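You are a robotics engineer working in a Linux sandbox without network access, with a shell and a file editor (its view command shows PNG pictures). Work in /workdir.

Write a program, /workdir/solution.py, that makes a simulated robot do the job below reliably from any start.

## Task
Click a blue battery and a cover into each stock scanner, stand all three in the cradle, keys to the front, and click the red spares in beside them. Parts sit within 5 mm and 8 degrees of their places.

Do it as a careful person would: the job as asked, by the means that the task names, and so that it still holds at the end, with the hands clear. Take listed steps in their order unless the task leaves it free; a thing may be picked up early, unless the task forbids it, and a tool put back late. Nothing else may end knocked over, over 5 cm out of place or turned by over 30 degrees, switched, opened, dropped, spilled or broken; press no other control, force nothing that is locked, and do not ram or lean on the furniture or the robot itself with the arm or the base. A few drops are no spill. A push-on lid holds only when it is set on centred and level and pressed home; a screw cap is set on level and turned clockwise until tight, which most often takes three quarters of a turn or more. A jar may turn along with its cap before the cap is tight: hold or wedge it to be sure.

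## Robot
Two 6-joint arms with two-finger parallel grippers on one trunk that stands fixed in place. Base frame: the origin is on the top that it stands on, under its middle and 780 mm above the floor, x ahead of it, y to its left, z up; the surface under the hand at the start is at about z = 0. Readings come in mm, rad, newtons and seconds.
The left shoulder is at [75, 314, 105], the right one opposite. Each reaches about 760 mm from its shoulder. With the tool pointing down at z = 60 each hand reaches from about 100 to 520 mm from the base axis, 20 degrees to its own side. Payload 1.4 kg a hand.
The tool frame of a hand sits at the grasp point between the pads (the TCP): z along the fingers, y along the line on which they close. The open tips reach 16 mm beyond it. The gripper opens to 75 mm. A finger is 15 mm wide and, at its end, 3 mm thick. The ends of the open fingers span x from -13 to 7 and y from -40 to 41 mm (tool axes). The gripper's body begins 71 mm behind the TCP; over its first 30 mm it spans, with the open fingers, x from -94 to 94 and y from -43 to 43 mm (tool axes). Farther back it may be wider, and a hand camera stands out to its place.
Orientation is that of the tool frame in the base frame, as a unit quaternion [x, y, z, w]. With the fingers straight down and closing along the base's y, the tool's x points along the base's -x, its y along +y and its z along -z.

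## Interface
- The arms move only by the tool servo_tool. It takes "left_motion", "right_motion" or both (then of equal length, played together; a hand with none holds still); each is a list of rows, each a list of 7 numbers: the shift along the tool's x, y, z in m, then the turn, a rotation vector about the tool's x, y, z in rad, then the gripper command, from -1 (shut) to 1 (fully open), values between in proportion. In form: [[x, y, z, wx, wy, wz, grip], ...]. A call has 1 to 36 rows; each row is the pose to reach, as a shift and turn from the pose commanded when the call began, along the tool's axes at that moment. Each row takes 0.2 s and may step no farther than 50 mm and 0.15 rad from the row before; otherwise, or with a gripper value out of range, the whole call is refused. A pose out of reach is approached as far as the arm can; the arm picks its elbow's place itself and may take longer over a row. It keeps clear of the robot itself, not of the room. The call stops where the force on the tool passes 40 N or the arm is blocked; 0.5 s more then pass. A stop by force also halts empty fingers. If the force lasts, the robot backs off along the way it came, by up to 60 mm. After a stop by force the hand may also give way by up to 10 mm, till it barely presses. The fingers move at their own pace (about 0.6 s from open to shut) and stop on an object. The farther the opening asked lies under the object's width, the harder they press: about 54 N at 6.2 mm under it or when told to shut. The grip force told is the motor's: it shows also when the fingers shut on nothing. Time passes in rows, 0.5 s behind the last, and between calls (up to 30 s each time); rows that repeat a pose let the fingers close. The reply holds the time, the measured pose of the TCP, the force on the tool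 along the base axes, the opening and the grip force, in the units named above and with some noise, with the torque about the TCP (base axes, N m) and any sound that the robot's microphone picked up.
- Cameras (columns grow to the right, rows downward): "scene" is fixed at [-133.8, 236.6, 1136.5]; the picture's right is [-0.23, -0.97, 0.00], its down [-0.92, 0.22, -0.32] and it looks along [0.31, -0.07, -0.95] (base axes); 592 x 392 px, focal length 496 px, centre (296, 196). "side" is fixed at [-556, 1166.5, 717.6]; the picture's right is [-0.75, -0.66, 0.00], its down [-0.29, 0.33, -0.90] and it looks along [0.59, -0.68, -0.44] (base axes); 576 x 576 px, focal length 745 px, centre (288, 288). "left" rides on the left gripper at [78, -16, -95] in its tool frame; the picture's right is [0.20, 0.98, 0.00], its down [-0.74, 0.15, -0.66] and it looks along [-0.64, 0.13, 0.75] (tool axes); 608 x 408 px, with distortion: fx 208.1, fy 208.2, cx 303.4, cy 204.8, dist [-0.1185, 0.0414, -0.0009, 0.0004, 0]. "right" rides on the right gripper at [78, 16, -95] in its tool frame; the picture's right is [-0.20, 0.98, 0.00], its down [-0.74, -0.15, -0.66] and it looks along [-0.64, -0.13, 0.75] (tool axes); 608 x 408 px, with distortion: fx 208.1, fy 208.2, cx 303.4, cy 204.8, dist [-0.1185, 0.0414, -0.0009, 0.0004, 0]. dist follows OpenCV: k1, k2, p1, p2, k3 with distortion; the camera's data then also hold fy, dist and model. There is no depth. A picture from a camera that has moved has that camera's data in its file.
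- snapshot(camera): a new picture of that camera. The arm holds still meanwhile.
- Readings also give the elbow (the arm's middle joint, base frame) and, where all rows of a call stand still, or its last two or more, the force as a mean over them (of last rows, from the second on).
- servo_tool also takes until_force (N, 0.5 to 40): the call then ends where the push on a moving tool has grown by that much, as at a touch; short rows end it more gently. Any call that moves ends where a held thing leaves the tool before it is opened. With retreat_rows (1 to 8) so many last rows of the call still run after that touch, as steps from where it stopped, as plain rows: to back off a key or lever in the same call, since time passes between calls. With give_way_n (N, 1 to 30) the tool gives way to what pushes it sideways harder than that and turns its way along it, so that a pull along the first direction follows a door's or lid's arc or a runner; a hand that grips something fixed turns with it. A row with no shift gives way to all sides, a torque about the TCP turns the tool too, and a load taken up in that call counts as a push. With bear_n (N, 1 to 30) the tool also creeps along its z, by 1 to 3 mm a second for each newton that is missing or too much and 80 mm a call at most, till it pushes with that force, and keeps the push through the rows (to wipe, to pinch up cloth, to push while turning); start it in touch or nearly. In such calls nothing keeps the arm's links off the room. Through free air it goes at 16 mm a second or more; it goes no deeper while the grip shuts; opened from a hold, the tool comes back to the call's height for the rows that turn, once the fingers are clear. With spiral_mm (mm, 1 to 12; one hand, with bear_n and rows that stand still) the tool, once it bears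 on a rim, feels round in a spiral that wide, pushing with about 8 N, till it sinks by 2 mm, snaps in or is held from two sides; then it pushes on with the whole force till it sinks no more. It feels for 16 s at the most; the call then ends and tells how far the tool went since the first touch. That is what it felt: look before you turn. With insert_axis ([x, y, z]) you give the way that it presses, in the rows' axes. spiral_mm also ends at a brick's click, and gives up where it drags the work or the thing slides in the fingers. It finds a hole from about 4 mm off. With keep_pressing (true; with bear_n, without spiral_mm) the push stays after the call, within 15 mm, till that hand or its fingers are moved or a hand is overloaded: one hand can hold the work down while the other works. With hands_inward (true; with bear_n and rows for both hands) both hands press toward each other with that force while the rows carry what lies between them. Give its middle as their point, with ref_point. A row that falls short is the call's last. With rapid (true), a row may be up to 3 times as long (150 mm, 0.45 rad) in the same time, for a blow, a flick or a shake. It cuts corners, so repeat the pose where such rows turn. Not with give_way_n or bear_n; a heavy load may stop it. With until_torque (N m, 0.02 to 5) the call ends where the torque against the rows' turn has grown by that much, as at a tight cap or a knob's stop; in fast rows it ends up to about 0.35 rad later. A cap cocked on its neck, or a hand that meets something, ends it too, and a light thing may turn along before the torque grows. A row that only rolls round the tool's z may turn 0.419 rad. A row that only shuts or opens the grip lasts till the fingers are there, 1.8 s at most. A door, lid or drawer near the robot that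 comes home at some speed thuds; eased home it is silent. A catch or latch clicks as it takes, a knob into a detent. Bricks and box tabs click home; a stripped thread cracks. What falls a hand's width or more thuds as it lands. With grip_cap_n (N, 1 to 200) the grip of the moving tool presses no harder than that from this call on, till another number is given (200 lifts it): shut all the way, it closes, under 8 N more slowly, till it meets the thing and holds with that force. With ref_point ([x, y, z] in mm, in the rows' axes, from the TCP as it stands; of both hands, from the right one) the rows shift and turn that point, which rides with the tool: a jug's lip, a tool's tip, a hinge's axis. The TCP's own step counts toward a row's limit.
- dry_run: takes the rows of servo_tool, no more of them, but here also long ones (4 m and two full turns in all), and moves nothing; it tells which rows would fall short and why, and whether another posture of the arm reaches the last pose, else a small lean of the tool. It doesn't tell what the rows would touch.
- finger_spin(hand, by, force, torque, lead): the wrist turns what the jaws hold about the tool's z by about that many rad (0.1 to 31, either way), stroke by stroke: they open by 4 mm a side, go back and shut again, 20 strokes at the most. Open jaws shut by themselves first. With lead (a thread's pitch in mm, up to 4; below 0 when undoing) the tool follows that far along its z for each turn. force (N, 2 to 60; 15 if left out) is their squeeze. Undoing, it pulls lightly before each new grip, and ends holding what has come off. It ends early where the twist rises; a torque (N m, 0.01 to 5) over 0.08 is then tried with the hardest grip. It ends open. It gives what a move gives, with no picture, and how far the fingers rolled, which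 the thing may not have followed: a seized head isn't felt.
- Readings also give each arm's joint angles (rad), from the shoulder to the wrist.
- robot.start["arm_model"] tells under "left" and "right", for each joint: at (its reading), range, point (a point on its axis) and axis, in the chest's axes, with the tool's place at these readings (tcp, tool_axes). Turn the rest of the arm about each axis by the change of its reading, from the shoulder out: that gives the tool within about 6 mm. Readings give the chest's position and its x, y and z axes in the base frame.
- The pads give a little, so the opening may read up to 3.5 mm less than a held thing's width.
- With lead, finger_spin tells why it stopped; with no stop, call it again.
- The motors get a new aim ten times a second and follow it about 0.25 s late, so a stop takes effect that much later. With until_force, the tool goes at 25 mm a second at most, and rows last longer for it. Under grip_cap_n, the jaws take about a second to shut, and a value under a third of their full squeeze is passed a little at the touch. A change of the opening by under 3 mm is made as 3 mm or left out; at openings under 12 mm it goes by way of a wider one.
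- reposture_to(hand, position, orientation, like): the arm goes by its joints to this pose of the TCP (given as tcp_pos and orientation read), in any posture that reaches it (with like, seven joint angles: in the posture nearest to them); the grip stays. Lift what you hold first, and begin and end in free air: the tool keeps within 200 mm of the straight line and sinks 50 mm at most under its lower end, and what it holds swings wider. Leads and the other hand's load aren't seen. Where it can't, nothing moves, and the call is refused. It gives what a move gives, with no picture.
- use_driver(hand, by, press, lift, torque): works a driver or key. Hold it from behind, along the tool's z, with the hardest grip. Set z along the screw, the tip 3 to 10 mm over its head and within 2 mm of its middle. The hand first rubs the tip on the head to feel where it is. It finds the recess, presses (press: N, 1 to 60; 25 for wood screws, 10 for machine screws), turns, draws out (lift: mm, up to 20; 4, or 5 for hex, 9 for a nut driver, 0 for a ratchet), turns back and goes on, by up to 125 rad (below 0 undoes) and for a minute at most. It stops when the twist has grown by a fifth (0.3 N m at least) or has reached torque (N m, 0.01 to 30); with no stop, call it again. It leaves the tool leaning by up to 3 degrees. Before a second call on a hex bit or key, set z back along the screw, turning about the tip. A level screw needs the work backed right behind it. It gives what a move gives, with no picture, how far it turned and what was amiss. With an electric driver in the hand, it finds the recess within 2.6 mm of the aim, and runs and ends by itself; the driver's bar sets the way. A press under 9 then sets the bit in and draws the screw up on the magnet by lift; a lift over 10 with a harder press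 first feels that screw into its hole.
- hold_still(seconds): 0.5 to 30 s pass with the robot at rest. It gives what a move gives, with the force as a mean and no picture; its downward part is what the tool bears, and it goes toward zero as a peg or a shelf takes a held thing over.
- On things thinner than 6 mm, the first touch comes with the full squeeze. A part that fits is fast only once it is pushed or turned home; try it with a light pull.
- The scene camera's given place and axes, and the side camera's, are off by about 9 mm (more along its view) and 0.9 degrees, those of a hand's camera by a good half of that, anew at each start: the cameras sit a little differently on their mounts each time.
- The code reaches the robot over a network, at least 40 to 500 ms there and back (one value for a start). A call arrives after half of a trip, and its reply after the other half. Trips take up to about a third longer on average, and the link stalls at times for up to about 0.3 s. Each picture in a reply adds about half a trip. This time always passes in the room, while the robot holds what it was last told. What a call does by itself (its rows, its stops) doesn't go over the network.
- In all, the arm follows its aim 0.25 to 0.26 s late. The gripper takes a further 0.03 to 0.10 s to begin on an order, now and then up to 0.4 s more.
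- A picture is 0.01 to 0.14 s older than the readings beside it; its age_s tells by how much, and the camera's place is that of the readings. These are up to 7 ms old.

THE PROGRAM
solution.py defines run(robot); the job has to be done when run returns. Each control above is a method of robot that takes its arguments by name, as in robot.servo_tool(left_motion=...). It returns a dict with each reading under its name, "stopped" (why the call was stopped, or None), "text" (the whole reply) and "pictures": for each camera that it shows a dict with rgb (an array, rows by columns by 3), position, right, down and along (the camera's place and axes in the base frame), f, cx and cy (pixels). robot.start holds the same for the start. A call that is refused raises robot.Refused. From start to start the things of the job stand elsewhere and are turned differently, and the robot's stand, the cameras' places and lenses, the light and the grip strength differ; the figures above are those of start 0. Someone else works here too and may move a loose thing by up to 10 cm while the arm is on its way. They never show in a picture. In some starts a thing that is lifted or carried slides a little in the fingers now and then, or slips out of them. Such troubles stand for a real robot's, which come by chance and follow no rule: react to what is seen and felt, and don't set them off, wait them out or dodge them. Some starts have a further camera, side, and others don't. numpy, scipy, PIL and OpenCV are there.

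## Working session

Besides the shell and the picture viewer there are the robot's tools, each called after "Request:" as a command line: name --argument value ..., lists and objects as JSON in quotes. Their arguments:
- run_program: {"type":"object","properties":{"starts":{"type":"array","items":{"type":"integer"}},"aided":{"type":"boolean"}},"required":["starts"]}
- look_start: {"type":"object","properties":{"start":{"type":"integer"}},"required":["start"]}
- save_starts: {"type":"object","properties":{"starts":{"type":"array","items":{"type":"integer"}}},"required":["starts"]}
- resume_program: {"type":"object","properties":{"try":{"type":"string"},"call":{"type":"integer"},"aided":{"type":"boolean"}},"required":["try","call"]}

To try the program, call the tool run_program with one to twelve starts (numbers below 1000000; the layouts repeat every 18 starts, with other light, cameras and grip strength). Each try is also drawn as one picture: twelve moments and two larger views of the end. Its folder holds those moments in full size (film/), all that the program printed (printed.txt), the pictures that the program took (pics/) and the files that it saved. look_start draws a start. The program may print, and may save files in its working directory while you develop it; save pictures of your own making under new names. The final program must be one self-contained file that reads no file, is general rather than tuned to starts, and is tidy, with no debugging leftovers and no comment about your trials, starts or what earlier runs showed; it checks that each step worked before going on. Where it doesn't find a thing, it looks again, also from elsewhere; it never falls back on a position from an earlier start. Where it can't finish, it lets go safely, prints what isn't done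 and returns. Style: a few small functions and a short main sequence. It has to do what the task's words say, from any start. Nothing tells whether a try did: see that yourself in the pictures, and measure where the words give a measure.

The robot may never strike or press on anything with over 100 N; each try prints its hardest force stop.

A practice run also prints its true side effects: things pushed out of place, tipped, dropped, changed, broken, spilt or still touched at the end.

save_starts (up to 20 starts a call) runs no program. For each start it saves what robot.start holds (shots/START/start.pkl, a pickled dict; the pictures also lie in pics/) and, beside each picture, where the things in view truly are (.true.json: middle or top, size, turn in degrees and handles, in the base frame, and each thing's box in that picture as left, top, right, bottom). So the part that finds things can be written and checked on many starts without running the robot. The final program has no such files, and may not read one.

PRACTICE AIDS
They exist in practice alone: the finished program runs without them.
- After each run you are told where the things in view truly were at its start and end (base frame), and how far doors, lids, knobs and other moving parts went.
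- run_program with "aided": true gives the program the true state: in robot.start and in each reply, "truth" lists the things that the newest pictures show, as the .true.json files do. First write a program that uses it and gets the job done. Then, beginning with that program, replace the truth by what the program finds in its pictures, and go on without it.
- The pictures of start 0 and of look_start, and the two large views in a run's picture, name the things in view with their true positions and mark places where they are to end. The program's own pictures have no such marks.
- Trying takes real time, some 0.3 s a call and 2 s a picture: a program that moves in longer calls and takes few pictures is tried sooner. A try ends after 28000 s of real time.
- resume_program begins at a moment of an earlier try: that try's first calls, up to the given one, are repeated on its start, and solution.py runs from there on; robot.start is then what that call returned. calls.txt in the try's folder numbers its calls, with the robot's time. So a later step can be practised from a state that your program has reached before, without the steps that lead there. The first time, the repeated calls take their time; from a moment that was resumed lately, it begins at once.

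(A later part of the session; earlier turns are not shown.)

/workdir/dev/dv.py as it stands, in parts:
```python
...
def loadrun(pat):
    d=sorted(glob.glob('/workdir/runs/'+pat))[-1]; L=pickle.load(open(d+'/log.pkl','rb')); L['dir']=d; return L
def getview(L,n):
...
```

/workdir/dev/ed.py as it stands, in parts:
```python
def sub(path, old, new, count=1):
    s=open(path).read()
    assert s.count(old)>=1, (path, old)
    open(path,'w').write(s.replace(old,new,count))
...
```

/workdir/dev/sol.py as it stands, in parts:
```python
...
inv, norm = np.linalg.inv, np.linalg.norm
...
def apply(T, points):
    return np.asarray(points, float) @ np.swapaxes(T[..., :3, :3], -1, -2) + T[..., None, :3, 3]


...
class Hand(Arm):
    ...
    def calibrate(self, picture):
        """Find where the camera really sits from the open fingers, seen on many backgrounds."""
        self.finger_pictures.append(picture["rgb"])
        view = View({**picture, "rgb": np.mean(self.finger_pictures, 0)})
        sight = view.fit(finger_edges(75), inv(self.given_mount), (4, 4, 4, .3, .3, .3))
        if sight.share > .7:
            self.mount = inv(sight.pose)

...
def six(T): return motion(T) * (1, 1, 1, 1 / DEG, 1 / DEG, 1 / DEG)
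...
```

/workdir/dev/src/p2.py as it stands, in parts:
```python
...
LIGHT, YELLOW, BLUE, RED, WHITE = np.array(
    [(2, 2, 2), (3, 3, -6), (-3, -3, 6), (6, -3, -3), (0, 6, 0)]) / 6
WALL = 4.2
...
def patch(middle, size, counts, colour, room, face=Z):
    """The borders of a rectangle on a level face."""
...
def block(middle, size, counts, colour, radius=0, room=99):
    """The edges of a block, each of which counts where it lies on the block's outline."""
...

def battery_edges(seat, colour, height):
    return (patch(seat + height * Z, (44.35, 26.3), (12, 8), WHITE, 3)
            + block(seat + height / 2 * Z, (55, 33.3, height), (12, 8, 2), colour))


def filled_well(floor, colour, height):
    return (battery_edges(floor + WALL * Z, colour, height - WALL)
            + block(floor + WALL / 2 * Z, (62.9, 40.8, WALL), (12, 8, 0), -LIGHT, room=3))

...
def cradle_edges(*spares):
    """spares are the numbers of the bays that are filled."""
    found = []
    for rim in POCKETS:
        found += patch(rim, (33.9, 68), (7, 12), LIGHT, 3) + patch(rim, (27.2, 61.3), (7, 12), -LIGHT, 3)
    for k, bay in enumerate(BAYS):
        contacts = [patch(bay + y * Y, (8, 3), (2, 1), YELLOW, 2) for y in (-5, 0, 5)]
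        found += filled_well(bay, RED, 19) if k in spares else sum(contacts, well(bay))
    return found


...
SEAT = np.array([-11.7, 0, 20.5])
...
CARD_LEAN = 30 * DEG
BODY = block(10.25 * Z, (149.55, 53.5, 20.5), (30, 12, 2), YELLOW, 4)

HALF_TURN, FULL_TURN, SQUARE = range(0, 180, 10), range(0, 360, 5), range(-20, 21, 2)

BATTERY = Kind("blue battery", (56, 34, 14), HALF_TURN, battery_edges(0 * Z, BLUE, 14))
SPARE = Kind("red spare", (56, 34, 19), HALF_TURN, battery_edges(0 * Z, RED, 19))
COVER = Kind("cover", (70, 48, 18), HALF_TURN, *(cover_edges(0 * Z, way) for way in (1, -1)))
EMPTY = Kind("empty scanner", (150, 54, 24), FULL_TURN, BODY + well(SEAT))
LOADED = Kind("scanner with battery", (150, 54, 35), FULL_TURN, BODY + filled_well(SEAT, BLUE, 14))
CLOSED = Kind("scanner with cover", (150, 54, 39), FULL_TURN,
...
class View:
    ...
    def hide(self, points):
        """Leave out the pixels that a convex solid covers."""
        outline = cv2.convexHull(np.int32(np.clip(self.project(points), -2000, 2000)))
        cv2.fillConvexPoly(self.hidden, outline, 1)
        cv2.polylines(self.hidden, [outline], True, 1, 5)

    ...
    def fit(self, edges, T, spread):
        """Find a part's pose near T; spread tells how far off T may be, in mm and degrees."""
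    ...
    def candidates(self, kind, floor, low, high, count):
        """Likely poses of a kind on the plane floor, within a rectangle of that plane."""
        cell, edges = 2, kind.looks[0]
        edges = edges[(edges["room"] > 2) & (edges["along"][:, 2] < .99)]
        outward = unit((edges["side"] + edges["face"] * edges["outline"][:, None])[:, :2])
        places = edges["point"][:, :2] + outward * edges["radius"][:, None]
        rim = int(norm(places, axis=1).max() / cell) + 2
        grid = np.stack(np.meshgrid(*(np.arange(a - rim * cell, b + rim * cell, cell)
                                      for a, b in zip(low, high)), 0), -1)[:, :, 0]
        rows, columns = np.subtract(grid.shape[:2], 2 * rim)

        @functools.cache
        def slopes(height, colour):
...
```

```bash
cd /workdir/dev; cat src/p4.py src/tail.py mk.py ed.py dv.py
```

```text
# ---------------------------------------------------------------- handling

ENOUGH, PLENTY = 2, 6
SPOTS = [flat((x, -283, 0), -90) for x in (-38, 36, -122)]
HAND_OVER = hand_pose((-25, -260, 122), 90, 65) @ inv(hand_pose((15, 0, 18), 180))
BY_THE_TOP = pose((-58, 0, 10), -Y * 90 * DEG) @ hand_pose(0 * Z, 0, 20)
LOOKOUTS = {"left": [(70, 230, 20), (52, 330, 25), (45, 300, 15), (60, 380, 20), (90, 230, 15),
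                     (50, 200, 10)],
            "right": [(35, 260, 10), (15, 400, 20), (15, 300, 10), (25, 180, 0), (25, 380, 10),
                      (5, 380, 10), (45, 200, 10), (0, 230, 5), (60, 280, 10)]}


def grasps(kind):
    """Poses of the hand in a part's frame, each with its opening, the handiest first."""
    height, shifts, yaws, tilts = {
        BATTERY: (23.5, [0], (0, 180, 90, -90), (0, 10, 20)),
        SPARE: (24, [0], (90, -90, 0, 180), (0, 10, 20, 35, 42)),
        COVER: (20, [0], (0, 180), (0, 10, 20)),
        CLOSED: (18, (15, 30), (180, 0), (0, 10, 20)),
    }.get(kind, (18, (0, -20, 20), (0, 180), (0, 10, 20, 30)))
    return [(hand_pose((shift, 0, height + tilt / 20), yaw, tilt),
             kind.size[0 if yaw % 180 else 1] + 11)
            for tilt, shift, yaw in itertools.product(tilts, shifts, yaws)]


def choose(bench, hand, options, ways, *but):
    """Of (hand pose, opening) options, one with room on and over all places of a way, or None."""
    boxes, best, most = bench.obstacles(*but)[1:], None, ENOUGH
    for option, places in itertools.product(options, ways):
        room = PLENTY
        for height, place in itertools.product((0, 45), places):
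            room = min(room, hand.room(pose(height * Z) @ place @ option[0], boxes, option[1]))
            if room < most:
                break
        else:
            best, most = option, room
        if most == PLENTY:
            break
    return best


def approach(bench, hand, part, target, opening):
    """Hover over a pose in a part's frame; false if the part turns out to have been moved."""
    planned = part.pose
    bench.go(hand, pose(45 * Z) @ part.pose @ target)
    hand.grip(opening)
    for height in (25, 21):
        if height == 25 or not bench.track(hand, part):
            bench.locate(hand, part)
        if max(gap(planned, part.pose)) > 12:
            return False
        hand.settle(pose(height * Z) @ part.pose @ target)
    return True


def take(bench, hand, part, grasp, opening):
    """Pick a part up; false if it has to be planned anew."""
    if not approach(bench, hand, part, grasp, opening):
        return False
    hand.line(part.pose @ grasp, until_force=12)
    if gap(hand.tool, part.pose @ grasp)[0] > 9:
        hand.line(part.pose @ grasp, until_force=12)
    if gap(hand.tool, part.pose @ grasp)[0] > 9:
        raise Trouble(f"the fingers do not get round the {part.kind.name}")
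    hand.settle(part.pose @ grasp)
    say('grasp', part.kind.name, six(grasp), six(inv(part.pose @ grasp) @ hand.tool))  # dev
    hand.hold(part, part.pose)
    hand.grip(0)
    hand.view()
    hand.shift(35 * Z)
    hand.view()
    return True


def let_go(bench, hand):
    """Open the fingers and lift them clear."""
    part, hand.load = hand.load, None
    bench.place(part, hand.tool @ part.in_hand)
    hand.grip(min(75, hand.value("width") + 12))
    hand.shift(50 * Z)


def put(bench, hand, place):
    part = hand.load
    bench.go(hand, pose(45 * Z) @ place @ inv(part.in_hand))
    hand.view()
    hand.settle(pose(28 * Z) @ place @ inv(part.in_hand))
    hand.line(pose(-16 * Z) @ place @ inv(part.in_hand), until_force=8)
    say('put', six(inv(place) @ hand.tool @ part.in_hand))  # dev
    let_go(bench, hand)
    bench.locate(hand, part)


def is_free(bench, part, place):
    return distance(apply(place, part.kind.hull), bench.obstacles(part)[1:]).min() > ENOUGH


def pull_out(bench, hand, part):
    """Slide a scanner, by the fingertips on its back, to where the fingers have room for it."""
    for length, slant in itertools.product((-90, 90, -150, 150), (.35, -.35, 0)):
        way = length * np.array([1, slant, 0])
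        tips = SEAT + np.sign(way) * (12, 5, 0) + (part.kind is not EMPTY) * (part.kind.size - SEAT) * Z
        touches = [(hand_pose(tips, yaw, tilt) @ pose(turn=X * roll * DEG) @ pose(-16 * Z), 0)
                   for roll, tilt, yaw in itertools.product((0, 15, -15), (0, 15, 30), (0, 180))]
        places = [part.pose @ pose(way * share) for share in (1, .5, 0)]
        if (all(is_free(bench, part, place) for place in places[:2])
                and choose(bench, hand, grasps(part.kind), [places[:1]], part)
                and (touch := choose(bench, hand, touches, [places], part))):
            break
    else:
        raise Trouble(f"there is no room for the fingers at the {part.kind.name}")
    say('pull', way, six(touch[0]))  # dev
    hand.grip(30)
    if approach(bench, hand, part, touch[0], 30):
        hand.grip(0)
        hand.line(pose(-8 * Z) @ part.pose @ touch[0], until_force=5)
        say('pull touch', six(inv(part.pose) @ hand.tool @ inv(touch[0])))  # dev
        start = hand.tool[:3, 3]
        hand.shift(part.pose[:3, :3] @ way, stride=6, bear_n=2)
        say('pull end', six(inv(part.pose) @ hand.tool @ inv(touch[0])))  # dev
        bench.place(part, pose(hand.tool[:3, 3] - start) @ part.pose)
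        hand.shift(60 * Z)
        hand.grip(65)
        bench.locate(hand, part)


def pick(bench, hand, part, goal, *but):
    """Pick a part up so that it can be set at goal; pull it out or turn it first if need be."""
    for _ in range(6):
        if part.lost:
            bench.search(hand, part)
        ways = [(part.pose, place) for place in part.kind.alike(goal)]
        if option := choose(bench, hand, grasps(part.kind), ways, part, *but):
            if take(bench, hand, part, *option):
                return
        elif choose(bench, hand, grasps(part.kind), [[part.pose]], part):
            turn_round(bench, hand, part, goal)
        else:
            pull_out(bench, hand, part)
    raise Trouble(f"the {part.kind.name} cannot be picked up")


def turn_round(bench, hand, part, goal):
    """Lay a part down in a free place, headed more as it is needed at goal."""
    middles = [(bench.cradle.pose @ spot)[:3, 3] for spot in SPOTS] + [part.pose[:3, 3]]
    for turn, middle in itertools.product((0, 30, -30, 60, -60), middles):
        place = flat(middle, heading(goal[:3, 1]) - 90 + turn)
        if is_free(bench, part, place) and (option := choose(
                bench, hand, grasps(part.kind), [(part.pose, place)], part)):
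            if take(bench, hand, part, *option):
                put(bench, hand, place)
            return
    raise Trouble(f"there is no room to turn the {part.kind.name}")


def fetch(bench, hand, kind, goal, *but):
    """Pick up the handiest part of a kind, unless the hand holds one already."""
    def choices():
        return [part for part in bench.all(kind) if not (part.laid_out and kind is EMPTY)]

    if not hand.load:
        if not choices():
            bench.survey(hand, {kind: len(bench.all(kind)) + 1}, LOOKOUTS[hand.side])
        if not choices():
            raise Trouble(f"no {kind.name} is to be seen")
        part = min(choices(), key=lambda part: (
            not part.lost, norm(part.pose[:2, 3] - (goal if kind is CLOSED else hand.base)[:2, 3])))
        pick(bench, hand, part, goal, *but)
    return hand.load


def lower(bench, hand, host, seat, heights):
    """Bring the load over a seat of host by sight and set it in."""
    def over(height):
        return pose(height * Z) @ host.pose @ seat @ inv(hand.load.in_hand)

    if host.lost:
        bench.search(hand, host)
    for _ in range(3):
        planned = host.pose
        bench.go(hand, over(heights[0]))
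        bench.locate(hand, host)
        if max(gap(planned, host.pose)) < 15:
            break
    for height in heights[1:-1]:
        hand.settle(over(height), .6)
        bench.track(hand, host)
        true_offset(host, hand, seat)  # dev
    hand.settle(over(heights[-1]), .6)
    say('over', six(inv(host.pose @ seat) @ hand.tool @ hand.load.in_hand))  # dev
    hand.line(over(-6), until_force=6)
    say('touch', six(inv(host.pose @ seat) @ hand.tool @ hand.load.in_hand))  # dev
    if (hand.tool - over(0))[2, 3] > 2.5:
        hand.bear(8, 4, spiral_mm=4)
        say('spiral', six(inv(host.pose @ seat) @ hand.tool @ hand.load.in_hand))  # dev
    return (hand.tool - over(0))[2, 3]


def click_in(bench, hand, host, seat):
    """Press the load home on a seat of host and let go; false, with it in hand, if no click."""
    part, clicks, pressed = hand.load, hand.clicks, 6
    seat = max(part.kind.alike(seat), key=lambda seat: hand.room(
        host.pose @ seat @ inv(part.in_hand), bench.obstacles(host)[1:], 60))
    lower(bench, hand, host, seat, (45, 20, 9, 8))
    for force in (14, 22, 30):
        if hand.clicks == clicks and force == 22:
            hand.bear(10, 4, spiral_mm=3)
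            say('spiral', six(inv(host.pose @ seat) @ hand.tool @ hand.load.in_hand))  # dev
        if hand.clicks == clicks:
            hand.bear(pressed := force, 12)
            say('pressed', six(inv(host.pose @ seat) @ hand.tool @ hand.load.in_hand))  # dev
    hand.shift(.45 * pressed * Z)
    print(part.kind.name, part.pose[:2, 3].round(), 'on', bench.parts.index(host), hand.clicks > clicks, pressed)  # dev
    if hand.clicks == clicks:
        hand.shift(45 * Z)
        return False
    let_go(bench, hand)
    part.share = 0
    return True


def park(bench, hand):
    bearing = 65 if hand is bench.left else 10
    bench.go(hand, hand_pose(hand.around(bearing, 230, 150), bearing, 10))


def recover(bench):
    """After a trouble: note what was dropped and lift the hands clear."""
    for hand in bench.hands:
        if hand.load and not hand.holding:
            hand.load.lost = True
            let_go(bench, hand)
        elif hand.tool[2, 3] < 90:
            hand.shift((90 - hand.tool[2, 3]) * Z)


# ---------------------------------------------------------------- the job

def explore(bench):
    left, right = bench.hands
    bench.survey(left, {EMPTY: 3}, LOOKOUTS["left"][:2])
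    bench.survey(left, {CRADLE: 1, CARD: 1},
                 [(-20, 180, 10), (0, 200, 15), (-40, 200, 10), (20, 180, 10), (-10, 160, 20)])
    if not (bench.all(CRADLE) and bench.all(CARD)):
        raise Trouble("the cradle and the card are not both to be seen")
    bench.survey(left, {EMPTY: 3}, LOOKOUTS["left"][2:])
    bench.look_out(right, 66, 380, 25, [CRADLE])
    bench.survey(right, {BATTERY: 3, SPARE: 2, COVER: 3}, LOOKOUTS["right"])
    park(bench, right)
    for part in bench.parts: say('MAP', part.kind.name, xyzw(part.pose), '%.2f' % part.share)  # dev


def lay_out(bench, spot):
    """The left hand brings a scanner to where both hands reach it."""
    scanner = fetch(bench, bench.left, EMPTY, bench.cradle.pose @ spot)
    put(bench, bench.left, bench.cradle.pose @ spot)
    scanner.laid_out = True


def fit(bench, kind, before, after):
    """The right hand clicks a part into a scanner, trying one scanner after the other."""
    park(bench, bench.left)
    hosts = bench.all(before)
    if not hosts:
        raise Trouble(f"no {before.name} is to be seen")
    fetch(bench, bench.right, kind, hosts[0].pose @ pose(SEAT), hosts[0])
    for host in hosts:
        if click_in(bench, bench.right, host, pose(SEAT)):
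            host.kind = after
            return
    raise Trouble(f"the {kind.name} does not click")


def hand_over(bench):
    """The right hand raises a scanner upright; the left takes it by its top, from the keys' side."""
    left, right = bench.hands
    goal = bench.cradle.pose @ HAND_OVER
    park(bench, left)
    scanner = fetch(bench, right, CLOSED, goal)
    bench.go(right, goal @ inv(scanner.in_hand))
    right.view()
    held = right.tool @ scanner.in_hand
    left.grip(75)
    bench.go(left, held @ BY_THE_TOP @ pose(-80 * Z))
    for back, doubt in ((45, 10), (25, 3), (0, 3), (0, 3)):
        share, seen, _ = left.view().find(UPRIGHT, inv(left.camera) @ held, np.repeat((doubt, doubt / 3), 3))
        say('keys %.2f' % share, six(inv(held) @ left.camera @ seen))  # dev
        if share < .6:
            left.line(left.tool @ pose(-60 * Z))
            raise Trouble("the scanner is not seen in the right hand")
        held = left.camera @ seen
        left.settle(held @ BY_THE_TOP @ pose(-back * Z))
    if not 45 < left.grip(0) < 58:
        left.grip(75)
        left.line(left.tool @ pose(-60 * Z))
        raise Trouble("the left hand has missed the scanner")
    scanner.kind, right.load = UPRIGHT, None
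    left.hold(scanner, held)
    right.grip(75)
    right.line(right.tool @ pose(-50 * Z))
    park(bench, right)


def stand(bench, pocket):
    """Stand a scanner in a pocket of the cradle, keys to the front."""
    left, seat = bench.left, pose(pocket + 43 * Z, Y * 90 * DEG) @ pose(-10.25 * Z)
    if not left.load:
        hand_over(bench)
    scanner = left.load
    left.view()
    if lower(bench, left, bench.cradle, seat, (55, 42, 38)) > 6:
        left.shift(50 * Z)
        raise Trouble("the scanner does not go into its pocket")
    let_go(bench, left)
    scanner.pose, scanner.done = bench.cradle.pose @ seat, True


def add_spare(bench):
    """The right hand clicks a spare into a free bay of the cradle."""
    park(bench, bench.left)
    fetch(bench, bench.right, SPARE, bench.cradle.pose @ pose(bench.bays[0]), bench.cradle)
    for k, bay in enumerate(bench.bays):
        if click_in(bench, bench.right, bench.cradle, pose(bay)):
            del bench.bays[k]
            return
    raise Trouble("the red spare does not click")


def clear_away(bench, hand):
    """Set down what the hand still holds and take it clear of the work."""
    if hand.load:
        with contextlib.suppress(NoRoom):
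            bench.go(hand, pose(45 * Z) @ hand.load.pose @ inv(hand.load.in_hand))
        hand.shift(-hand.tool[2, 3] * Z, until_force=8)
        let_go(bench, hand)
    park(bench, hand)


def attempt(bench, step, *details):
    for _ in range(5):
        try:
            say('STEP', step.__name__)  # dev
            step(bench, *details)
            return True
        except (Trouble, bench.left.robot.Refused) as trouble:
            say('TROUBLE', trouble)  # dev
            print(f"{step.__name__}: {trouble}")
            recover(bench)
    return False


def run(robot):
    bench = Bench(robot)
    steps = ([(explore,)] + [(lay_out, spot) for spot in SPOTS]
             + [(fit, BATTERY, EMPTY, LOADED)] * 3 + [(fit, COVER, LOADED, CLOSED)] * 3
             + [(stand, pocket) for pocket in POCKETS] + [(add_spare,)] * 2)
    bench, steps = resumed(robot, bench, steps)  # dev
    while steps and attempt(bench, *steps[0]):
        steps.pop(0)
        bench.left_to_do = len(steps)  # dev
    print("not done:", [step[0].__name__ for step in steps])
    for hand in bench.hands:
        attempt(bench, clear_away, hand)


# ================= dev instrumentation
import pickle as _pk, time as _tm, traceback as _tb
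np.set_printoptions(suppress=True, precision=1, linewidth=220)
_LOG = []; _OUT = open('dev.txt', 'w'); _S = dict(n=0, truth=[], pic=None)
def say(*a):
    print('[%d]' % _S['n'], *a, file=_OUT, flush=True)
class _Proxy:
    def __init__(s, robot):
        s._r = robot; s.start = robot.start; s.Refused = robot.Refused; _S['truth'] = robot.start.get('truth') or []
    def __getattr__(s, name):
        def call(**kw):
            _checkpoint(); _S['n'] += 1
            r = getattr(s._r, name)(**kw)
            if name == 'snapshot':
                _S['pic'] = (_S['n'], kw['camera'])
                if r.get('truth'): _S['truth'] = r['truth']
                if r.get('heard'): say('   heard in snapshot', r['heard'])
                _LOG.append(dict(n=_S['n'], name=name, kw=kw, truth=r.get('truth'), pic={k: v for k, v in r['pictures'][kw['camera']].items() if k != 'rgb'}))
            else:
                _LOG.append(dict(n=_S['n'], name=name, kw=kw, r={k: v for k, v in r.items() if k not in ('pictures', 'truth')}))
                extra = [l for l in r['text'].split('\n') if not l.startswith(('time_s', 'left_', 'right_', 'chest', 'left joints', 'right joints', 'stops so far'))]
                extra = [l.replace('the force on the tool changed by as much as was asked; the commanded pose now lies on the row\'s line, as far along as the tool got', 'TOUCH') for l in extra]
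                opts = {k: v for k, v in kw.items() if 'motion' not in k and k != 'insert_axis'}
                h = 'left' if 'left_motion' in kw else 'right'
                if extra or r.get('stopped') or opts:
                    say('   ', h, 't=%.0f' % r['time_s'], opts, 'p', r[h + '_tcp_pos'], 'F', r[h + '_ft_force'], 'w', r[h + '_width'], '|', ' / '.join(extra)[:400])
            return r
        return call
def six(T): return motion(T) * (1, 1, 1, 1 / DEG, 1 / DEG, 1 / DEG)
def xyzw(T): return np.r_[T[:3, 3], heading(T[:3, 0])]
def truth(*keys):
    return [(t['name'][-7:], t['centre'], t.get('yaw'), t.get('tilt')) for t in _S['truth'] if any(k in t['name'] for k in keys) and 'cradle' not in t['name']]
_NAMES = {'blue': 'scanner battery', 'red': 'spare battery', 'cover': 'battery cover', 'cradle': 'scanner cradle'}
def true_of(kind, T):
    name = _NAMES.get(kind.name.split()[0], 'stock scanner'); c = apply(T, [kind.size * Z / 2])[0]
    ts = [t for t in _S['truth'] if t['name'] == name]
    return min(ts, key=lambda t: norm(np.array(t['centre']) - c)) if ts else None
def true_offset(host, hand, seat):
    L = hand.tool @ hand.load.in_hand; a, b = true_of(host.kind, host.pose), true_of(hand.load.kind, L)
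    if not (a and b): return
    yaw = a['yaw'] + 90; yaw += 180 * round((heading(host.pose[:3, 0]) - yaw) / 180)
    H = flat((*a['centre'][:2], a['foot_top_z'][0]), yaw); h = 25 if hand.load.kind is UPRIGHT else hand.load.kind.size[2]
    est = apply(inv(host.pose) @ L, [h / 2 * Z])[0]; true = apply(inv(H), [b['centre']])[0]
    say('TRUE', hand.load.kind.name, 'true-est', true - est, 'tilt', b.get('tilt'), 'dyaw %.0f' % ((b['yaw'] - a['yaw'] + 45) % 90 - 45), 'est', six(inv(host.pose @ seat) @ L))
_fit = View.fit
def _logged_fit(self, edges, T, spread):
    out = _fit(self, edges, T, spread)
    name, look = next(((k, i) for k, v in globals().items() if isinstance(v, Kind) for i, e in enumerate(v.looks) if e is edges), (None, 0))
    if name or out.share > 0:
        _LOG.append(dict(n=_S['n'], name='fit', pic=_S['pic'], kind=name, look=look, edges=None if name else edges, T0=T, spread=spread, T=out.pose, cov=out.covariance, share=out.share))
    return out
View.fit = _logged_fit
_view = Hand.view
def _logged_view(self):
    v = _view(self)
    _LOG.append(dict(n=_S['n'], name='view', side=self.side, tool=self.tool, mount=self.mount, errors=self.errors.copy(), reply={k: x for k, x in self.reply.items() if k not in ('pictures', 'truth')}))
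    return v
Hand.view = _logged_view
import copy as _cp, glob as _gl
_STATES = {}; _init = Bench.__init__
def _bench_init(self, robot):
    _init(self, robot); _S['bench'] = self
Bench.__init__ = _bench_init
def _enc(v, b):
    if isinstance(v, Kind): return ('KIND', next(k for k, x in globals().items() if x is v))
    if isinstance(v, Part): return ('PART', b.parts.index(v)) if v in b.parts else None
    if isinstance(v, Arm): return ('HAND', b.hands.index(v))
    if isinstance(v, list): return [_enc(x, b) for x in v]
    if isinstance(v, np.ndarray): return np.float32(v) if v.size > 999 else v.copy()
    if isinstance(v, dict): return {k: _enc(x, b) for k, x in v.items() if k not in ('pictures', 'truth')}
    return v
def _dec(v, b):
    if isinstance(v, tuple) and len(v) == 2 and isinstance(v[0], str): return {'KIND': globals(), 'PART': b.parts, 'HAND': b.hands}[v[0]][v[1]]
    if isinstance(v, list): return [_dec(x, b) for x in v]
    if isinstance(v, np.ndarray) and v.dtype == np.float32: return np.float64(v)
    return v
def _checkpoint():
    b = _S.get('bench')
    if b is None: return
    skip = ('robot', 'finger_pictures', 'hands', 'parts', 'left', 'right', 'twists', 'limits', 'pivots', 'axes', 'zero', 'home', 'other', 'bench')
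    d = lambda o: {k: _enc(v, b) for k, v in vars(o).items() if k not in skip}
    _STATES[_S['n']] = dict(bench=d(b), hands=[d(h) for h in b.hands], parts=[d(p) for p in b.parts])
def restore(robot, pattern, n):
    L = _pk.load(open(sorted(_gl.glob('/workdir/runs/' + pattern + '/log.pkl'))[-1], 'rb')); st = L['states'][n]
    robot.start = _S['start'] = L['start']; _S['n'] = n
    b = Bench(robot); b.parts += [Part(None, None) for _ in st['parts']]
    for o, d in zip([b, *b.hands, *b.parts], [st['bench'], *st['hands'], *st['parts']]):
        vars(o).update({k: _dec(v, b) for k, v in d.items()})
    for h in b.hands: h.finger_pictures = [None] * 99
    return b
def resumed(robot, bench, steps):
    if not RESUME: return bench, steps
    b = restore(robot, *RESUME)
    return b, steps[-getattr(b, 'left_to_do', len(steps)):]
_main = run
def run(robot):
    t0 = _tm.process_time()
    try:
        _main(_Proxy(robot))
    except BaseException:
        say(_tb.format_exc()); print(_tb.format_exc()[-600:])
    finally:
        say('cpu', _tm.process_time() - t0)
        _checkpoint(); st = dict(_S.get('start') or robot.start)
        st['pictures'] = {k: {a: x for a, x in p.items() if a != 'rgb'} for k, p in st.get('pictures', {}).items()}
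        _pk.dump(dict(start=st, log=_LOG, states=_STATES), open('log.pkl', 'wb'))
import sys,re
def load(parts=('p1','p2','p3','p4')):
    src=''.join(open(f'/workdir/dev/src/{p}.py').read() for p in parts)
    open('/workdir/dev/sol.py','w').write(src+"\ndef say(*a): pass\ndef six(T): return motion(T) * (1, 1, 1, 1 / DEG, 1 / DEG, 1 / DEG)\ndef xyzw(T): return np.r_[T[:3, 3], heading(T[:3, 0])]\n"); return src
if __name__=='__main__':
    src=load(); a=sys.argv[1:]
    if a==['final']: src=''.join(l for l in src.splitlines(True) if not l.rstrip().endswith('# dev'))
    else: src+=open('/workdir/dev/src/tail.py').read()+'RESUME = %r\n'%((a[0]+'*',int(a[1])) if a else None,)
    if len(a)>2: src+=open('/workdir/dev/'+a[2]).read()
    open('/workdir/solution.py','w').write(src)
def sub(path, old, new, count=1):
    s=open(path).read()
    assert s.count(old)>=1, (path, old)
    open(path,'w').write(s.replace(old,new,count))
p1,p2,p3,p4,tail=['/workdir/dev/src/%s.py'%k for k in ('p1','p2','p3','p4','tail')]
import mk; mk.load()
from sol import *
import vis0,pickle,time,types
from vis0 import sheet
np.set_printoptions(suppress=True,precision=2,linewidth=200)
KIND={'stock scanner':EMPTY,'scanner battery':BATTERY,'spare battery':SPARE,'battery cover':COVER,'scanner cradle':CRADLE}
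def tp(t): return flat((t['centre'][0],t['centre'][1],t['foot_top_z'][0]),t['yaw']+90)
def overlay(v,items,s=2,gain=1.5,raw=None):
    im=cv2.resize(np.clip((v.image if raw is None else raw)*gain,0,255).astype(np.uint8),None,fx=s,fy=s,interpolation=cv2.INTER_CUBIC)
    h=cv2.resize(v.hidden,None,fx=s,fy=s)>.5; im[h^cv2.erode(h.astype(np.uint8),np.ones((3,3))).astype(bool)]=(255,0,255)
    for (e,T),col in zip(items,[(0,255,0),(255,60,60),(0,200,255),(255,255,255)]*9):
        for u in (v.lay_out(e,T)[1]+.5)*s-.5: cv2.circle(im,tuple(np.round(u*16).astype(int)),14,col,-1,cv2.LINE_AA,4)
    return im
import glob,json
from PIL import Image
def loadrun(pat):
    d=sorted(glob.glob('/workdir/runs/'+pat))[-1]; L=pickle.load(open(d+'/log.pkl','rb')); L['dir']=d; return L
def getview(L,n):
    e=next(e for e in L['log'] if e['n']==n and e['name']=='snapshot'); cam=e['kw']['camera']
    p=dict(e['pic'],rgb=np.array(Image.open(sorted((f for f in glob.glob(L['dir']+'/pics/*.png') if '/000_' not in f),key=lambda f:int(f.split('/')[-1].split('_')[0]))[snaps(L).index(n)-len(snaps(L))]).convert('RGB')))
    v=View(p); v.raw=p['rgb']; v.truth=e['truth']
    w=next((x for x in L['log'] if x['n']==n and x['name']=='view'),None)
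    if w:
        v.tool,v.mount,v.side,v.info=w['tool'],w['mount'],w['side'],w
        for s in gripper_solids(w['reply'][cam+'_width']): v.hide(apply(inv(v.mount),s))
    return v
def snaps(L): return [e['n'] for e in L['log'] if e['name']=='snapshot']
```

View /workdir/start0/pics/000_scene.png

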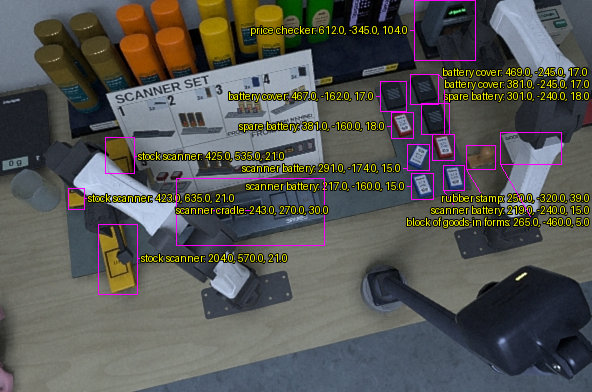

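```bash
cd /workdir; ls runs | tail -12; nproc; ls runs/022*6* | head -20; cat dev/t25.py dev/tr.py dev/exp.py; ls shots | tr '\n' ' '
```

```text
016_start6
017_start6
018_start6
019_start6
020_start6
021_start4
021_start6
022_start1
022_start2
022_start3
022_start6
023_start3
2
calls.txt
dev.txt
film
film.png
log.pkl
pics
printed.txt
solution.py
from dv import *
import sys
L=loadrun(sys.argv[1]); ns=[int(x) for x in sys.argv[2:]]
ims=[]
for n in ns:
    v=getview(L,n); items=[]; best={}
    for e in L['log']:
        if e['name']=='fit' and e['pic'][0]==n and e['kind']:
            k=(e['kind'],tuple(np.round(e['T'][:3,3]/40)))
            if e['share']>best.get(k,{'share':.25})['share']: best[k]=e
    for e in best.values(): items.append((globals()[e['kind']].looks[e['look']],e['T']))
    print(n,[(e['kind'],round(float(e['share']),2)) for e in best.values()])
    ims.append(overlay(v,items,s=1.5,gain=1.4,raw=v.raw.astype(float)))
while len(ims)%2: ims.append(ims[0]*0)
Image.fromarray(np.vstack([np.hstack(ims[i:i+2]) for i in range(0,len(ims),2)])).save('/tmp/a.png')
# truth at snapshots:  tr.py RUN from to key
from dv import *
import sys
L=loadrun(sys.argv[1]); a,b=map(int,sys.argv[2:4]); last=None
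for e in L['log']:
    if e['name']=='snapshot' and a<=e['n']<=b and e['truth']:
        cur=[(t['name'][:2]+t['name'][-3:],*[int(x) for x in t['centre']],t.get('yaw'),t.get('tilt')) for t in e['truth'] if any(k in t['name'] for k in sys.argv[4:])]
        print(e['n'],*[c for c in cur if not last or c not in last]); last=cur
def _main(robot):
    b = restore(robot, *RESUME); h = b.right; host = b.all(EMPTY)[0]
    def show(tag):
        robot.snapshot(camera='right')
        print(tag, h.clicks, h.reading[:3, 3], h.value('ft_force'), [(t['centre'], t['yaw'], t['tilt'], t['foot_top_z']) for t in _S['truth'] if ('scanner battery' == t['name'] or 'stock' in t['name']) and abs(t['centre'][0] - 215) < 30 and abs(t['centre'][1]) < 40])
    show('touch')
    h.bear(14, 12); show('14')
    h.bear(30, 12); show('30')
    h.bear(30, 24); show('30 long')
    h.shift(13 * Z); show('relieved')
    let_go(b, h); show('free')
    h.grip(0)
    h.settle(host.pose @ pose(SEAT) @ hand_pose((0, 0, 14 + 16 + 8), 0 if h.tool[0, 0] * host.pose[0, 0] + h.tool[1, 0] * host.pose[1, 0] < 0 else 180))
    h.shift(-16 * Z, until_force=5); show('tip touch')
    for f in (10, 15, 20, 25, 30):
        h.bear(f, 12); show('tips %d' % f)
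        if h.clicks: break
    h.shift(50 * Z); show('end')
0 1 10 11 12 13 14 15 16 17 2 3 4 5 6 7 8 9 
```

```bash
cd /workdir/dev; cp -r src src_c4; cat t34.py; grep -h "TRUE cover" ../runs/022_*/dev.txt | cut -c1-150 | head -60
```

```text
from dv import *
import re
from scipy.optimize import minimize
data=[]
for r in ('022_start2','021_start4','022_start1','022_start6'):
    L=loadrun(r); txt=open(L['dir']+'/dev.txt').read()
    for n in [int(x) for x in re.findall(r'\[(\d+)\] keys',txt)][:6]:
        v=getview(L,n); e=max((e for e in L['log'] if e['name']=='fit' and e['pic'][0]==n and e['kind']=='UPRIGHT'),key=lambda e:e['share'])
        g=np.stack(np.meshgrid(np.arange(-80,80,.2),np.arange(-32,32,.2),0),-1)[:,:,0]
        im=v.sample(v.project(apply(e['T'],g)))[0]; yel=im@np.float32(YELLOW); red=im@np.float32(RED)
        d=lambda a:np.gradient(gaussian_filter1d(a,2))
        dx=d(yel[110:210].mean(0)); dy=d(yel[:,150:550].mean(1)); rx=d(red[110:210].mean(0)); 
        a=250+rx[250:330].argmax(); b=330+rx[330:420].argmin(); ry=d(red[:,a+10:b-10].mean(1))
        row=[-80+.2*(25+dx[25:150].argmin()),-80+.2*(550+dx[550:740].argmax()),-32+.2*(35+dy[35:100].argmin()),-32+.2*(220+dy[220:285].argmax()),-80+.2*a,-80+.2*b,-32+.2*(70+ry[70:130].argmax()),-32+.2*(190+ry[190:250].argmin()),-80+.2*(700+dx[700:].argmin())]
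        data.append(row+[inv(e['T'])[0,3]])
data=np.array(data); print(data[data[:,-1]<-150].round(1)); print(np.median(data[data[:,-1]<-150],0))
[248] TRUE cover true-est [-0.4 -0.4  0.2] tilt 0 dyaw 1 est [-0.2 -0.2 20.3 -0.3  0.2  0.3]
[254] TRUE cover true-est [-0.1 -1.2  0. ] tilt 0 dyaw 1 est [-0.9  1.   8.5 -0.1  0.   0.3]
[270] TRUE cover true-est [-0.9 -0.2  0.2] tilt 1 dyaw 0 est [-0.6 -0.2 19.3 -0.1 -0.1  0. ]
[276] TRUE cover true-est [-1.  -0.7 -0.2] tilt 1 dyaw 0 est [ 0.4 -0.7  9.7  0.1 -0.3  0.3]
[312] TRUE cover true-est [ 3.3  0.4 -0.5] tilt 1 dyaw 0 est [ 3.5  0.6 20.   0.8  0.3 -0.1]
[315] TRUE cover true-est [ 6.   0.2 -0.6] tilt 0 dyaw 0 est [ 2.3 -0.8 10.1 -0.2  0.2  0.3]
[353] TRUE cover true-est [ 0.5 -0.3 -1.2] tilt 0 dyaw 0 est [-4.3 -0.2 19.7  0.3  0.6 -0.1]
[356] TRUE cover true-est [-1.1 -0.3 -0.8] tilt 1 dyaw 0 est [-1.8 -1.1  8.3 -0.1  0.2 -0.1]
[254] TRUE cover true-est [ 0.6 -0.1 -0.3] tilt 1 dyaw 0 est [ 0.8 -0.1 20.8 -0.1  0.7  0.2]
[258] TRUE cover true-est [ 0.3 -0.1  0.5] tilt 1 dyaw 0 est [-0.3  0.9  8.   0.1 -0.6 -0.3]
[274] TRUE cover true-est [ 0.5 -0.   0.3] tilt 1 dyaw 0 est [ 0.8 -0.  21.2  0.2  0.5  0.1]
[277] TRUE cover true-est [ 0.5  0.2 -0.1] tilt 1 dyaw 0 est [-0.2  0.3  8.6  0.3 -0.1  0. ]
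[290] TRUE cover true-est [1.  0.1 0.7] tilt 1 dyaw 0 est [ 0.3 -0.8 20.8  0.4 -0.5  0.1]
[296] TRUE cover true-est [0.9 0.3 0.6] tilt 1 dyaw 0 est [-1.8 -0.8  7.9 -0.5  0.3  0. ]
[330] TRUE cover true-est [-0.1  0.   0.4] tilt 1 dyaw 0 est [ 0.2  1.  20.1 -0.2 -0.  -0.1]
[334] TRUE cover true-est [ 0.2 -0.4 -0.1] tilt 1 dyaw 0 est [ 0.4 -1.4  9.6  0.3  0.4  0. ]
[366] TRUE cover true-est [-0.5  0.9 -0.3] tilt 0 dyaw 0 est [ 0.8  0.2 19.8  0.1  0.4  0.1]
[371] TRUE cover true-est [-1.   0.4 -0.5] tilt 1 dyaw 0 est [ 0.3 -0.4  9.   0.3  0.   0.1]
[243] TRUE cover true-est [0.7 0.7 0.4] tilt 1 dyaw 0 est [-0.1 -0.3 20.1 -0.   0.5  0.3]
[246] TRUE cover true-est [-0.6  0.5  0.9] tilt 1 dyaw -1 est [-0.1 -0.6  8.6 -0.6 -0.8 -0.2]
[263] TRUE cover true-est [0.2 1.  0.6] tilt 1 dyaw 0 est [ 0.6  0.2 20.9 -0.1 -0.  -0.1]
[265] TRUE cover true-est [ 0.8  0.5 -0.7] tilt 1 dyaw 1 est [ 0.  -0.3  9.2  0.4  0.2  0.7]
[282] TRUE cover true-est [0.6 1.  0.5] tilt 1 dyaw 0 est [ 0.9 -0.7 21.   0.2  0.   0.2]
[288] TRUE cover true-est [0.  0.9 0.7] tilt 1 dyaw 0 est [-1.7 -1.   7.8 -0.4  0.2 -0.1]
[317] TRUE cover true-est [7.5 0.4 0. ] tilt 1 dyaw 0 est [ 1.8 -0.5 20.5 -0.4 -0.  -0.2]
[323] TRUE cover true-est [5.4 0.6 1.1] tilt 7 dyaw 0 est [-0.3 -0.3  8.4 -0.2 -6.3  0.3]
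[343] TRUE cover true-est [-2.1  0.5 -1.4] tilt 2 dyaw -1 est [ 0.3 -0.5 19.9  0.3 -0.2 -0.2]
[345] TRUE cover true-est [-2.3  0.3 -1.9] tilt 1 dyaw -1 est [-1.1 -0.8 10.4 -0.2  0.7  0.3]
[361] TRUE cover true-est [-1.3 -0.8 -0.3] tilt 3 dyaw 0 est [-0.9  0.4 19.8 -0.1 -0.6 -0.3]
[366] TRUE cover true-est [-0.7 -0.2 -1. ] tilt 2 dyaw 0 est [-0.5  0.1  9.5  0.4  0.8  0.3]
[394] TRUE cover true-est [ 2.1  0.7 -1.1] tilt 1 dyaw 0 est [-0.6  0.7 20.6  0.2 -0.   0.1]
[396] TRUE cover true-est [-1.7  0.2 -0.7] tilt 1 dyaw 0 est [-4.5 -0.8  9.2  0.1  0.9  0.1]
```

```bash
cd /workdir/dev; cat > e.py <<'EOF'
from ed import *
sub(p3, "if sight.share > .7:\n            self.mount", "if sight.share > .45:\n            self.mount")
sub(p4, "BATTERY: (23.5,", "BATTERY: (25,"); sub(p4, "SPARE: (24,", "SPARE: (27,"); sub(p4, "COVER: (20,", "COVER: (24,")
# colours
sub(p2, '''def battery_edges(seat, colour, height):
    return (patch(seat + height * Z, (44.35, 26.3), (12, 8), WHITE, 3)
            + block(seat + height / 2 * Z, (55, 33.3, height), (12, 8, 2), colour))


def filled_well(floor, colour, height):
    return (battery_edges(floor + WALL * Z, colour, height - WALL)
''', '''def battery_edges(seat, height, colour, label=WHITE):
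    return (patch(seat + height * Z, (44.35, 26.3), (12, 8), label, 3)
            + block(seat + height / 2 * Z, (55, 33.3, height), (12, 8, 2), colour))


def filled_well(floor, height, *colours):
    return (battery_edges(floor + WALL * Z, height - WALL, *colours)
''')
sub(p2, "filled_well(bay, RED, 19)", "filled_well(bay, 19, RED)")
sub(p2, "battery_edges(0 * Z, BLUE, 14)", "battery_edges(0 * Z, 14, BLUE)")
sub(p2, "battery_edges(0 * Z, RED, 19)", "battery_edges(0 * Z, 19, RED)")
sub(p2, 'FULL_TURN, BODY + filled_well(SEAT, BLUE, 14))', 'FULL_TURN,\n              BODY + filled_well(SEAT, 14, (0, 0, 1), (1, 0, -.4)))')
sub(p2, "BODY = block(10.25 * Z, (149.55, 53.5, 20.5), (30, 12, 2), YELLOW, 4)",
 """BODY = (block(10.25 * Z, (149.55, 53.5, 20.5), (30, 12, 2), YELLOW, 4)
        + patch(-15.75 * X, (104.7, 44.8), (16, 10), -YELLOW, 4, -Z)
        + patch(-15.3 * X, (11, 27.4), (3, 8), RED, 4, -Z))""")
sub(p2, """edges = edges[(edges["room"] > 2) & (edges["along"][:, 2] < .99)]""", """edges = edges[(edges["room"] > 2) & (edges["along"][:, 2] < .99)
                      & (edges["outline"] | (edges["face"][:, 2] > 0))]""")
EOF
python3 e.py
cat > t35.py <<'EOF'
# refit logged fits of a kind with the present models, against the truth relative to the cover
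from dv import *
import sys,re
for r in sys.argv[2:]:
    L=loadrun(r); out=[]
    for e in L['log']:
        if e['name']=='fit' and e['kind']==sys.argv[1]:
            v=getview(L,e['pic'][0])
            st=L['states'][e['pic'][0]]
            for p in st['parts']:
                if p['in_hand'] is not None and st['hands'][v.side=='right']['load'] and globals()[p['kind'][1]] is not globals()[sys.argv[1]]: v.hide(apply(inv(v.mount)@p['in_hand'],globals()[p['kind'][1]].hull))
            s=v.fit(globals()[sys.argv[1]].looks[e['look']],e['T0'],e['spread'])
            print(e['pic'][0],'%.2f %.2f'%(e['share'],s.share),six(inv(e['T'])@s.pose).round(1),np.sqrt(np.diag(s.covariance))[:3].round(1))
EOF
python3 t35.py LOADED 022_start1 022_start6 | awk '{print}' | cut -c1-110 | head -70
```

```text
244 0.96 1.00 [-0.5  0.1  1.2  0.4  1.8 -0. ] [0.3 0.4 0.9]
248 1.00 1.00 [-0. -0. -0. -0. -0. -0.] [0.2 0.2 0.6]
254 1.00 1.00 [-0.  0. -0. -0. -0. -0.] [0.2 0.3 0.7]
264 0.71 0.71 [-0.1  0.   0.1  0.2  0.2  0. ] [0.2 0.3 0.8]
270 0.95 0.95 [-0.  0.  0. -0. -0. -0.] [0.2 0.3 0.7]
276 1.00 1.00 [-0. -0.  0.  0. -0. -0.] [0.2 0.2 0.7]
307 0.75 0.92 [0.2 0.1 0.2 0.5 0.  0. ] [0.3 0.2 0.5]
312 0.62 0.62 [-3.2 -0.   0.1 -0.  -0.1  0. ] [0.2 0.2 0.5]
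315 0.50 0.50 [-0. -0. -0. -0.  0.  0.] [0.2 0.2 0.5]
349 0.77 0.75 [-6.   0.1  0.2  0.2  0.7 -0. ] [0.1 0.3 0.7]
353 0.61 0.53 [-0.1  0.1 -0.1 -0.  -0.  -0.1] [0.2 0.3 0.7]
356 0.92 0.92 [-0.  0.  0.  0. -0.  0.] [0.1 0.3 0.7]
240 1.00 0.96 [ 0.1 -0.  -0.1  0.  -0.2 -0. ] [0.3 0.3 0.9]
243 0.96 0.96 [ 0.  0.  0. -0.  0. -0.] [0.2 0.2 0.6]
246 1.00 1.00 [ 0.  0.  0. -0.  0. -0.] [0.2 0.3 0.7]
260 0.71 0.71 [-0.1 -0.1  0.4 -0.1  0.4  0.1] [0.2 0.3 0.7]
263 1.00 1.00 [-0.  0.  0.  0.  0. -0.] [0.2 0.2 0.6]
265 0.89 0.89 [-0.  0. -0. -0.  0. -0.] [0.2 0.3 0.7]
276 0.71 0.79 [-0.1  0.   0.2  0.3  0.4  0. ] [0.2 0.2 0.7]
282 1.00 1.00 [ 0. -0.  0. -0.  0.  0.] [0.2 0.3 0.6]
288 1.00 1.00 [ 0. -0. -0. -0.  0. -0.] [0.2 0.3 0.6]
312 0.83 0.77 [-5.8  0.1  0.3  0.7  0.6  0. ] [0.1 0.3 0.6]
317 0.75 0.67 [-6.8  0.  -0.6  0.6 -0.1  0.1] [0.1 0.3 0.7]
323 0.00 0.40 [-5.9 -0.3 -0.8 -0.  -0.7  0.4] [0.1 0.3 0.7]
337 0.70 0.89 [-0.1  0.1  0.2  0.7  0.3  0. ] [0.2 0.3 0.7]
343 1.00 1.00 [ 0.  0.  0. -0.  0.  0.] [0.2 0.3 0.6]
345 1.00 1.00 [ 0.  0.  0. -0.  0. -0.] [0.2 0.3 0.7]
359 0.75 0.75 [-0.1 -0.1  0.2 -0.5  0.4 -0. ] [0.2 0.3 0.7]
361 0.93 0.93 [-0.  0.  0. -0.  0. -0.] [0.2 0.3 0.6]
366 1.00 1.00 [ 0.  0.  0. -0. -0. -0.] [0.2 0.3 0.7]
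391 0.71 0.71 [-5.4  0.3 -0.2  1.6 -0.1  0. ] [0.2 0.3 0.6]
394 0.50 0.50 [-0. -0. -0.  0.  0.  0.] [0.3 0.3 0.7]
396 1.00 1.00 [ 0.  -0.   0.1  0.   0.   0. ] [0.1 0.3 0.6]
```

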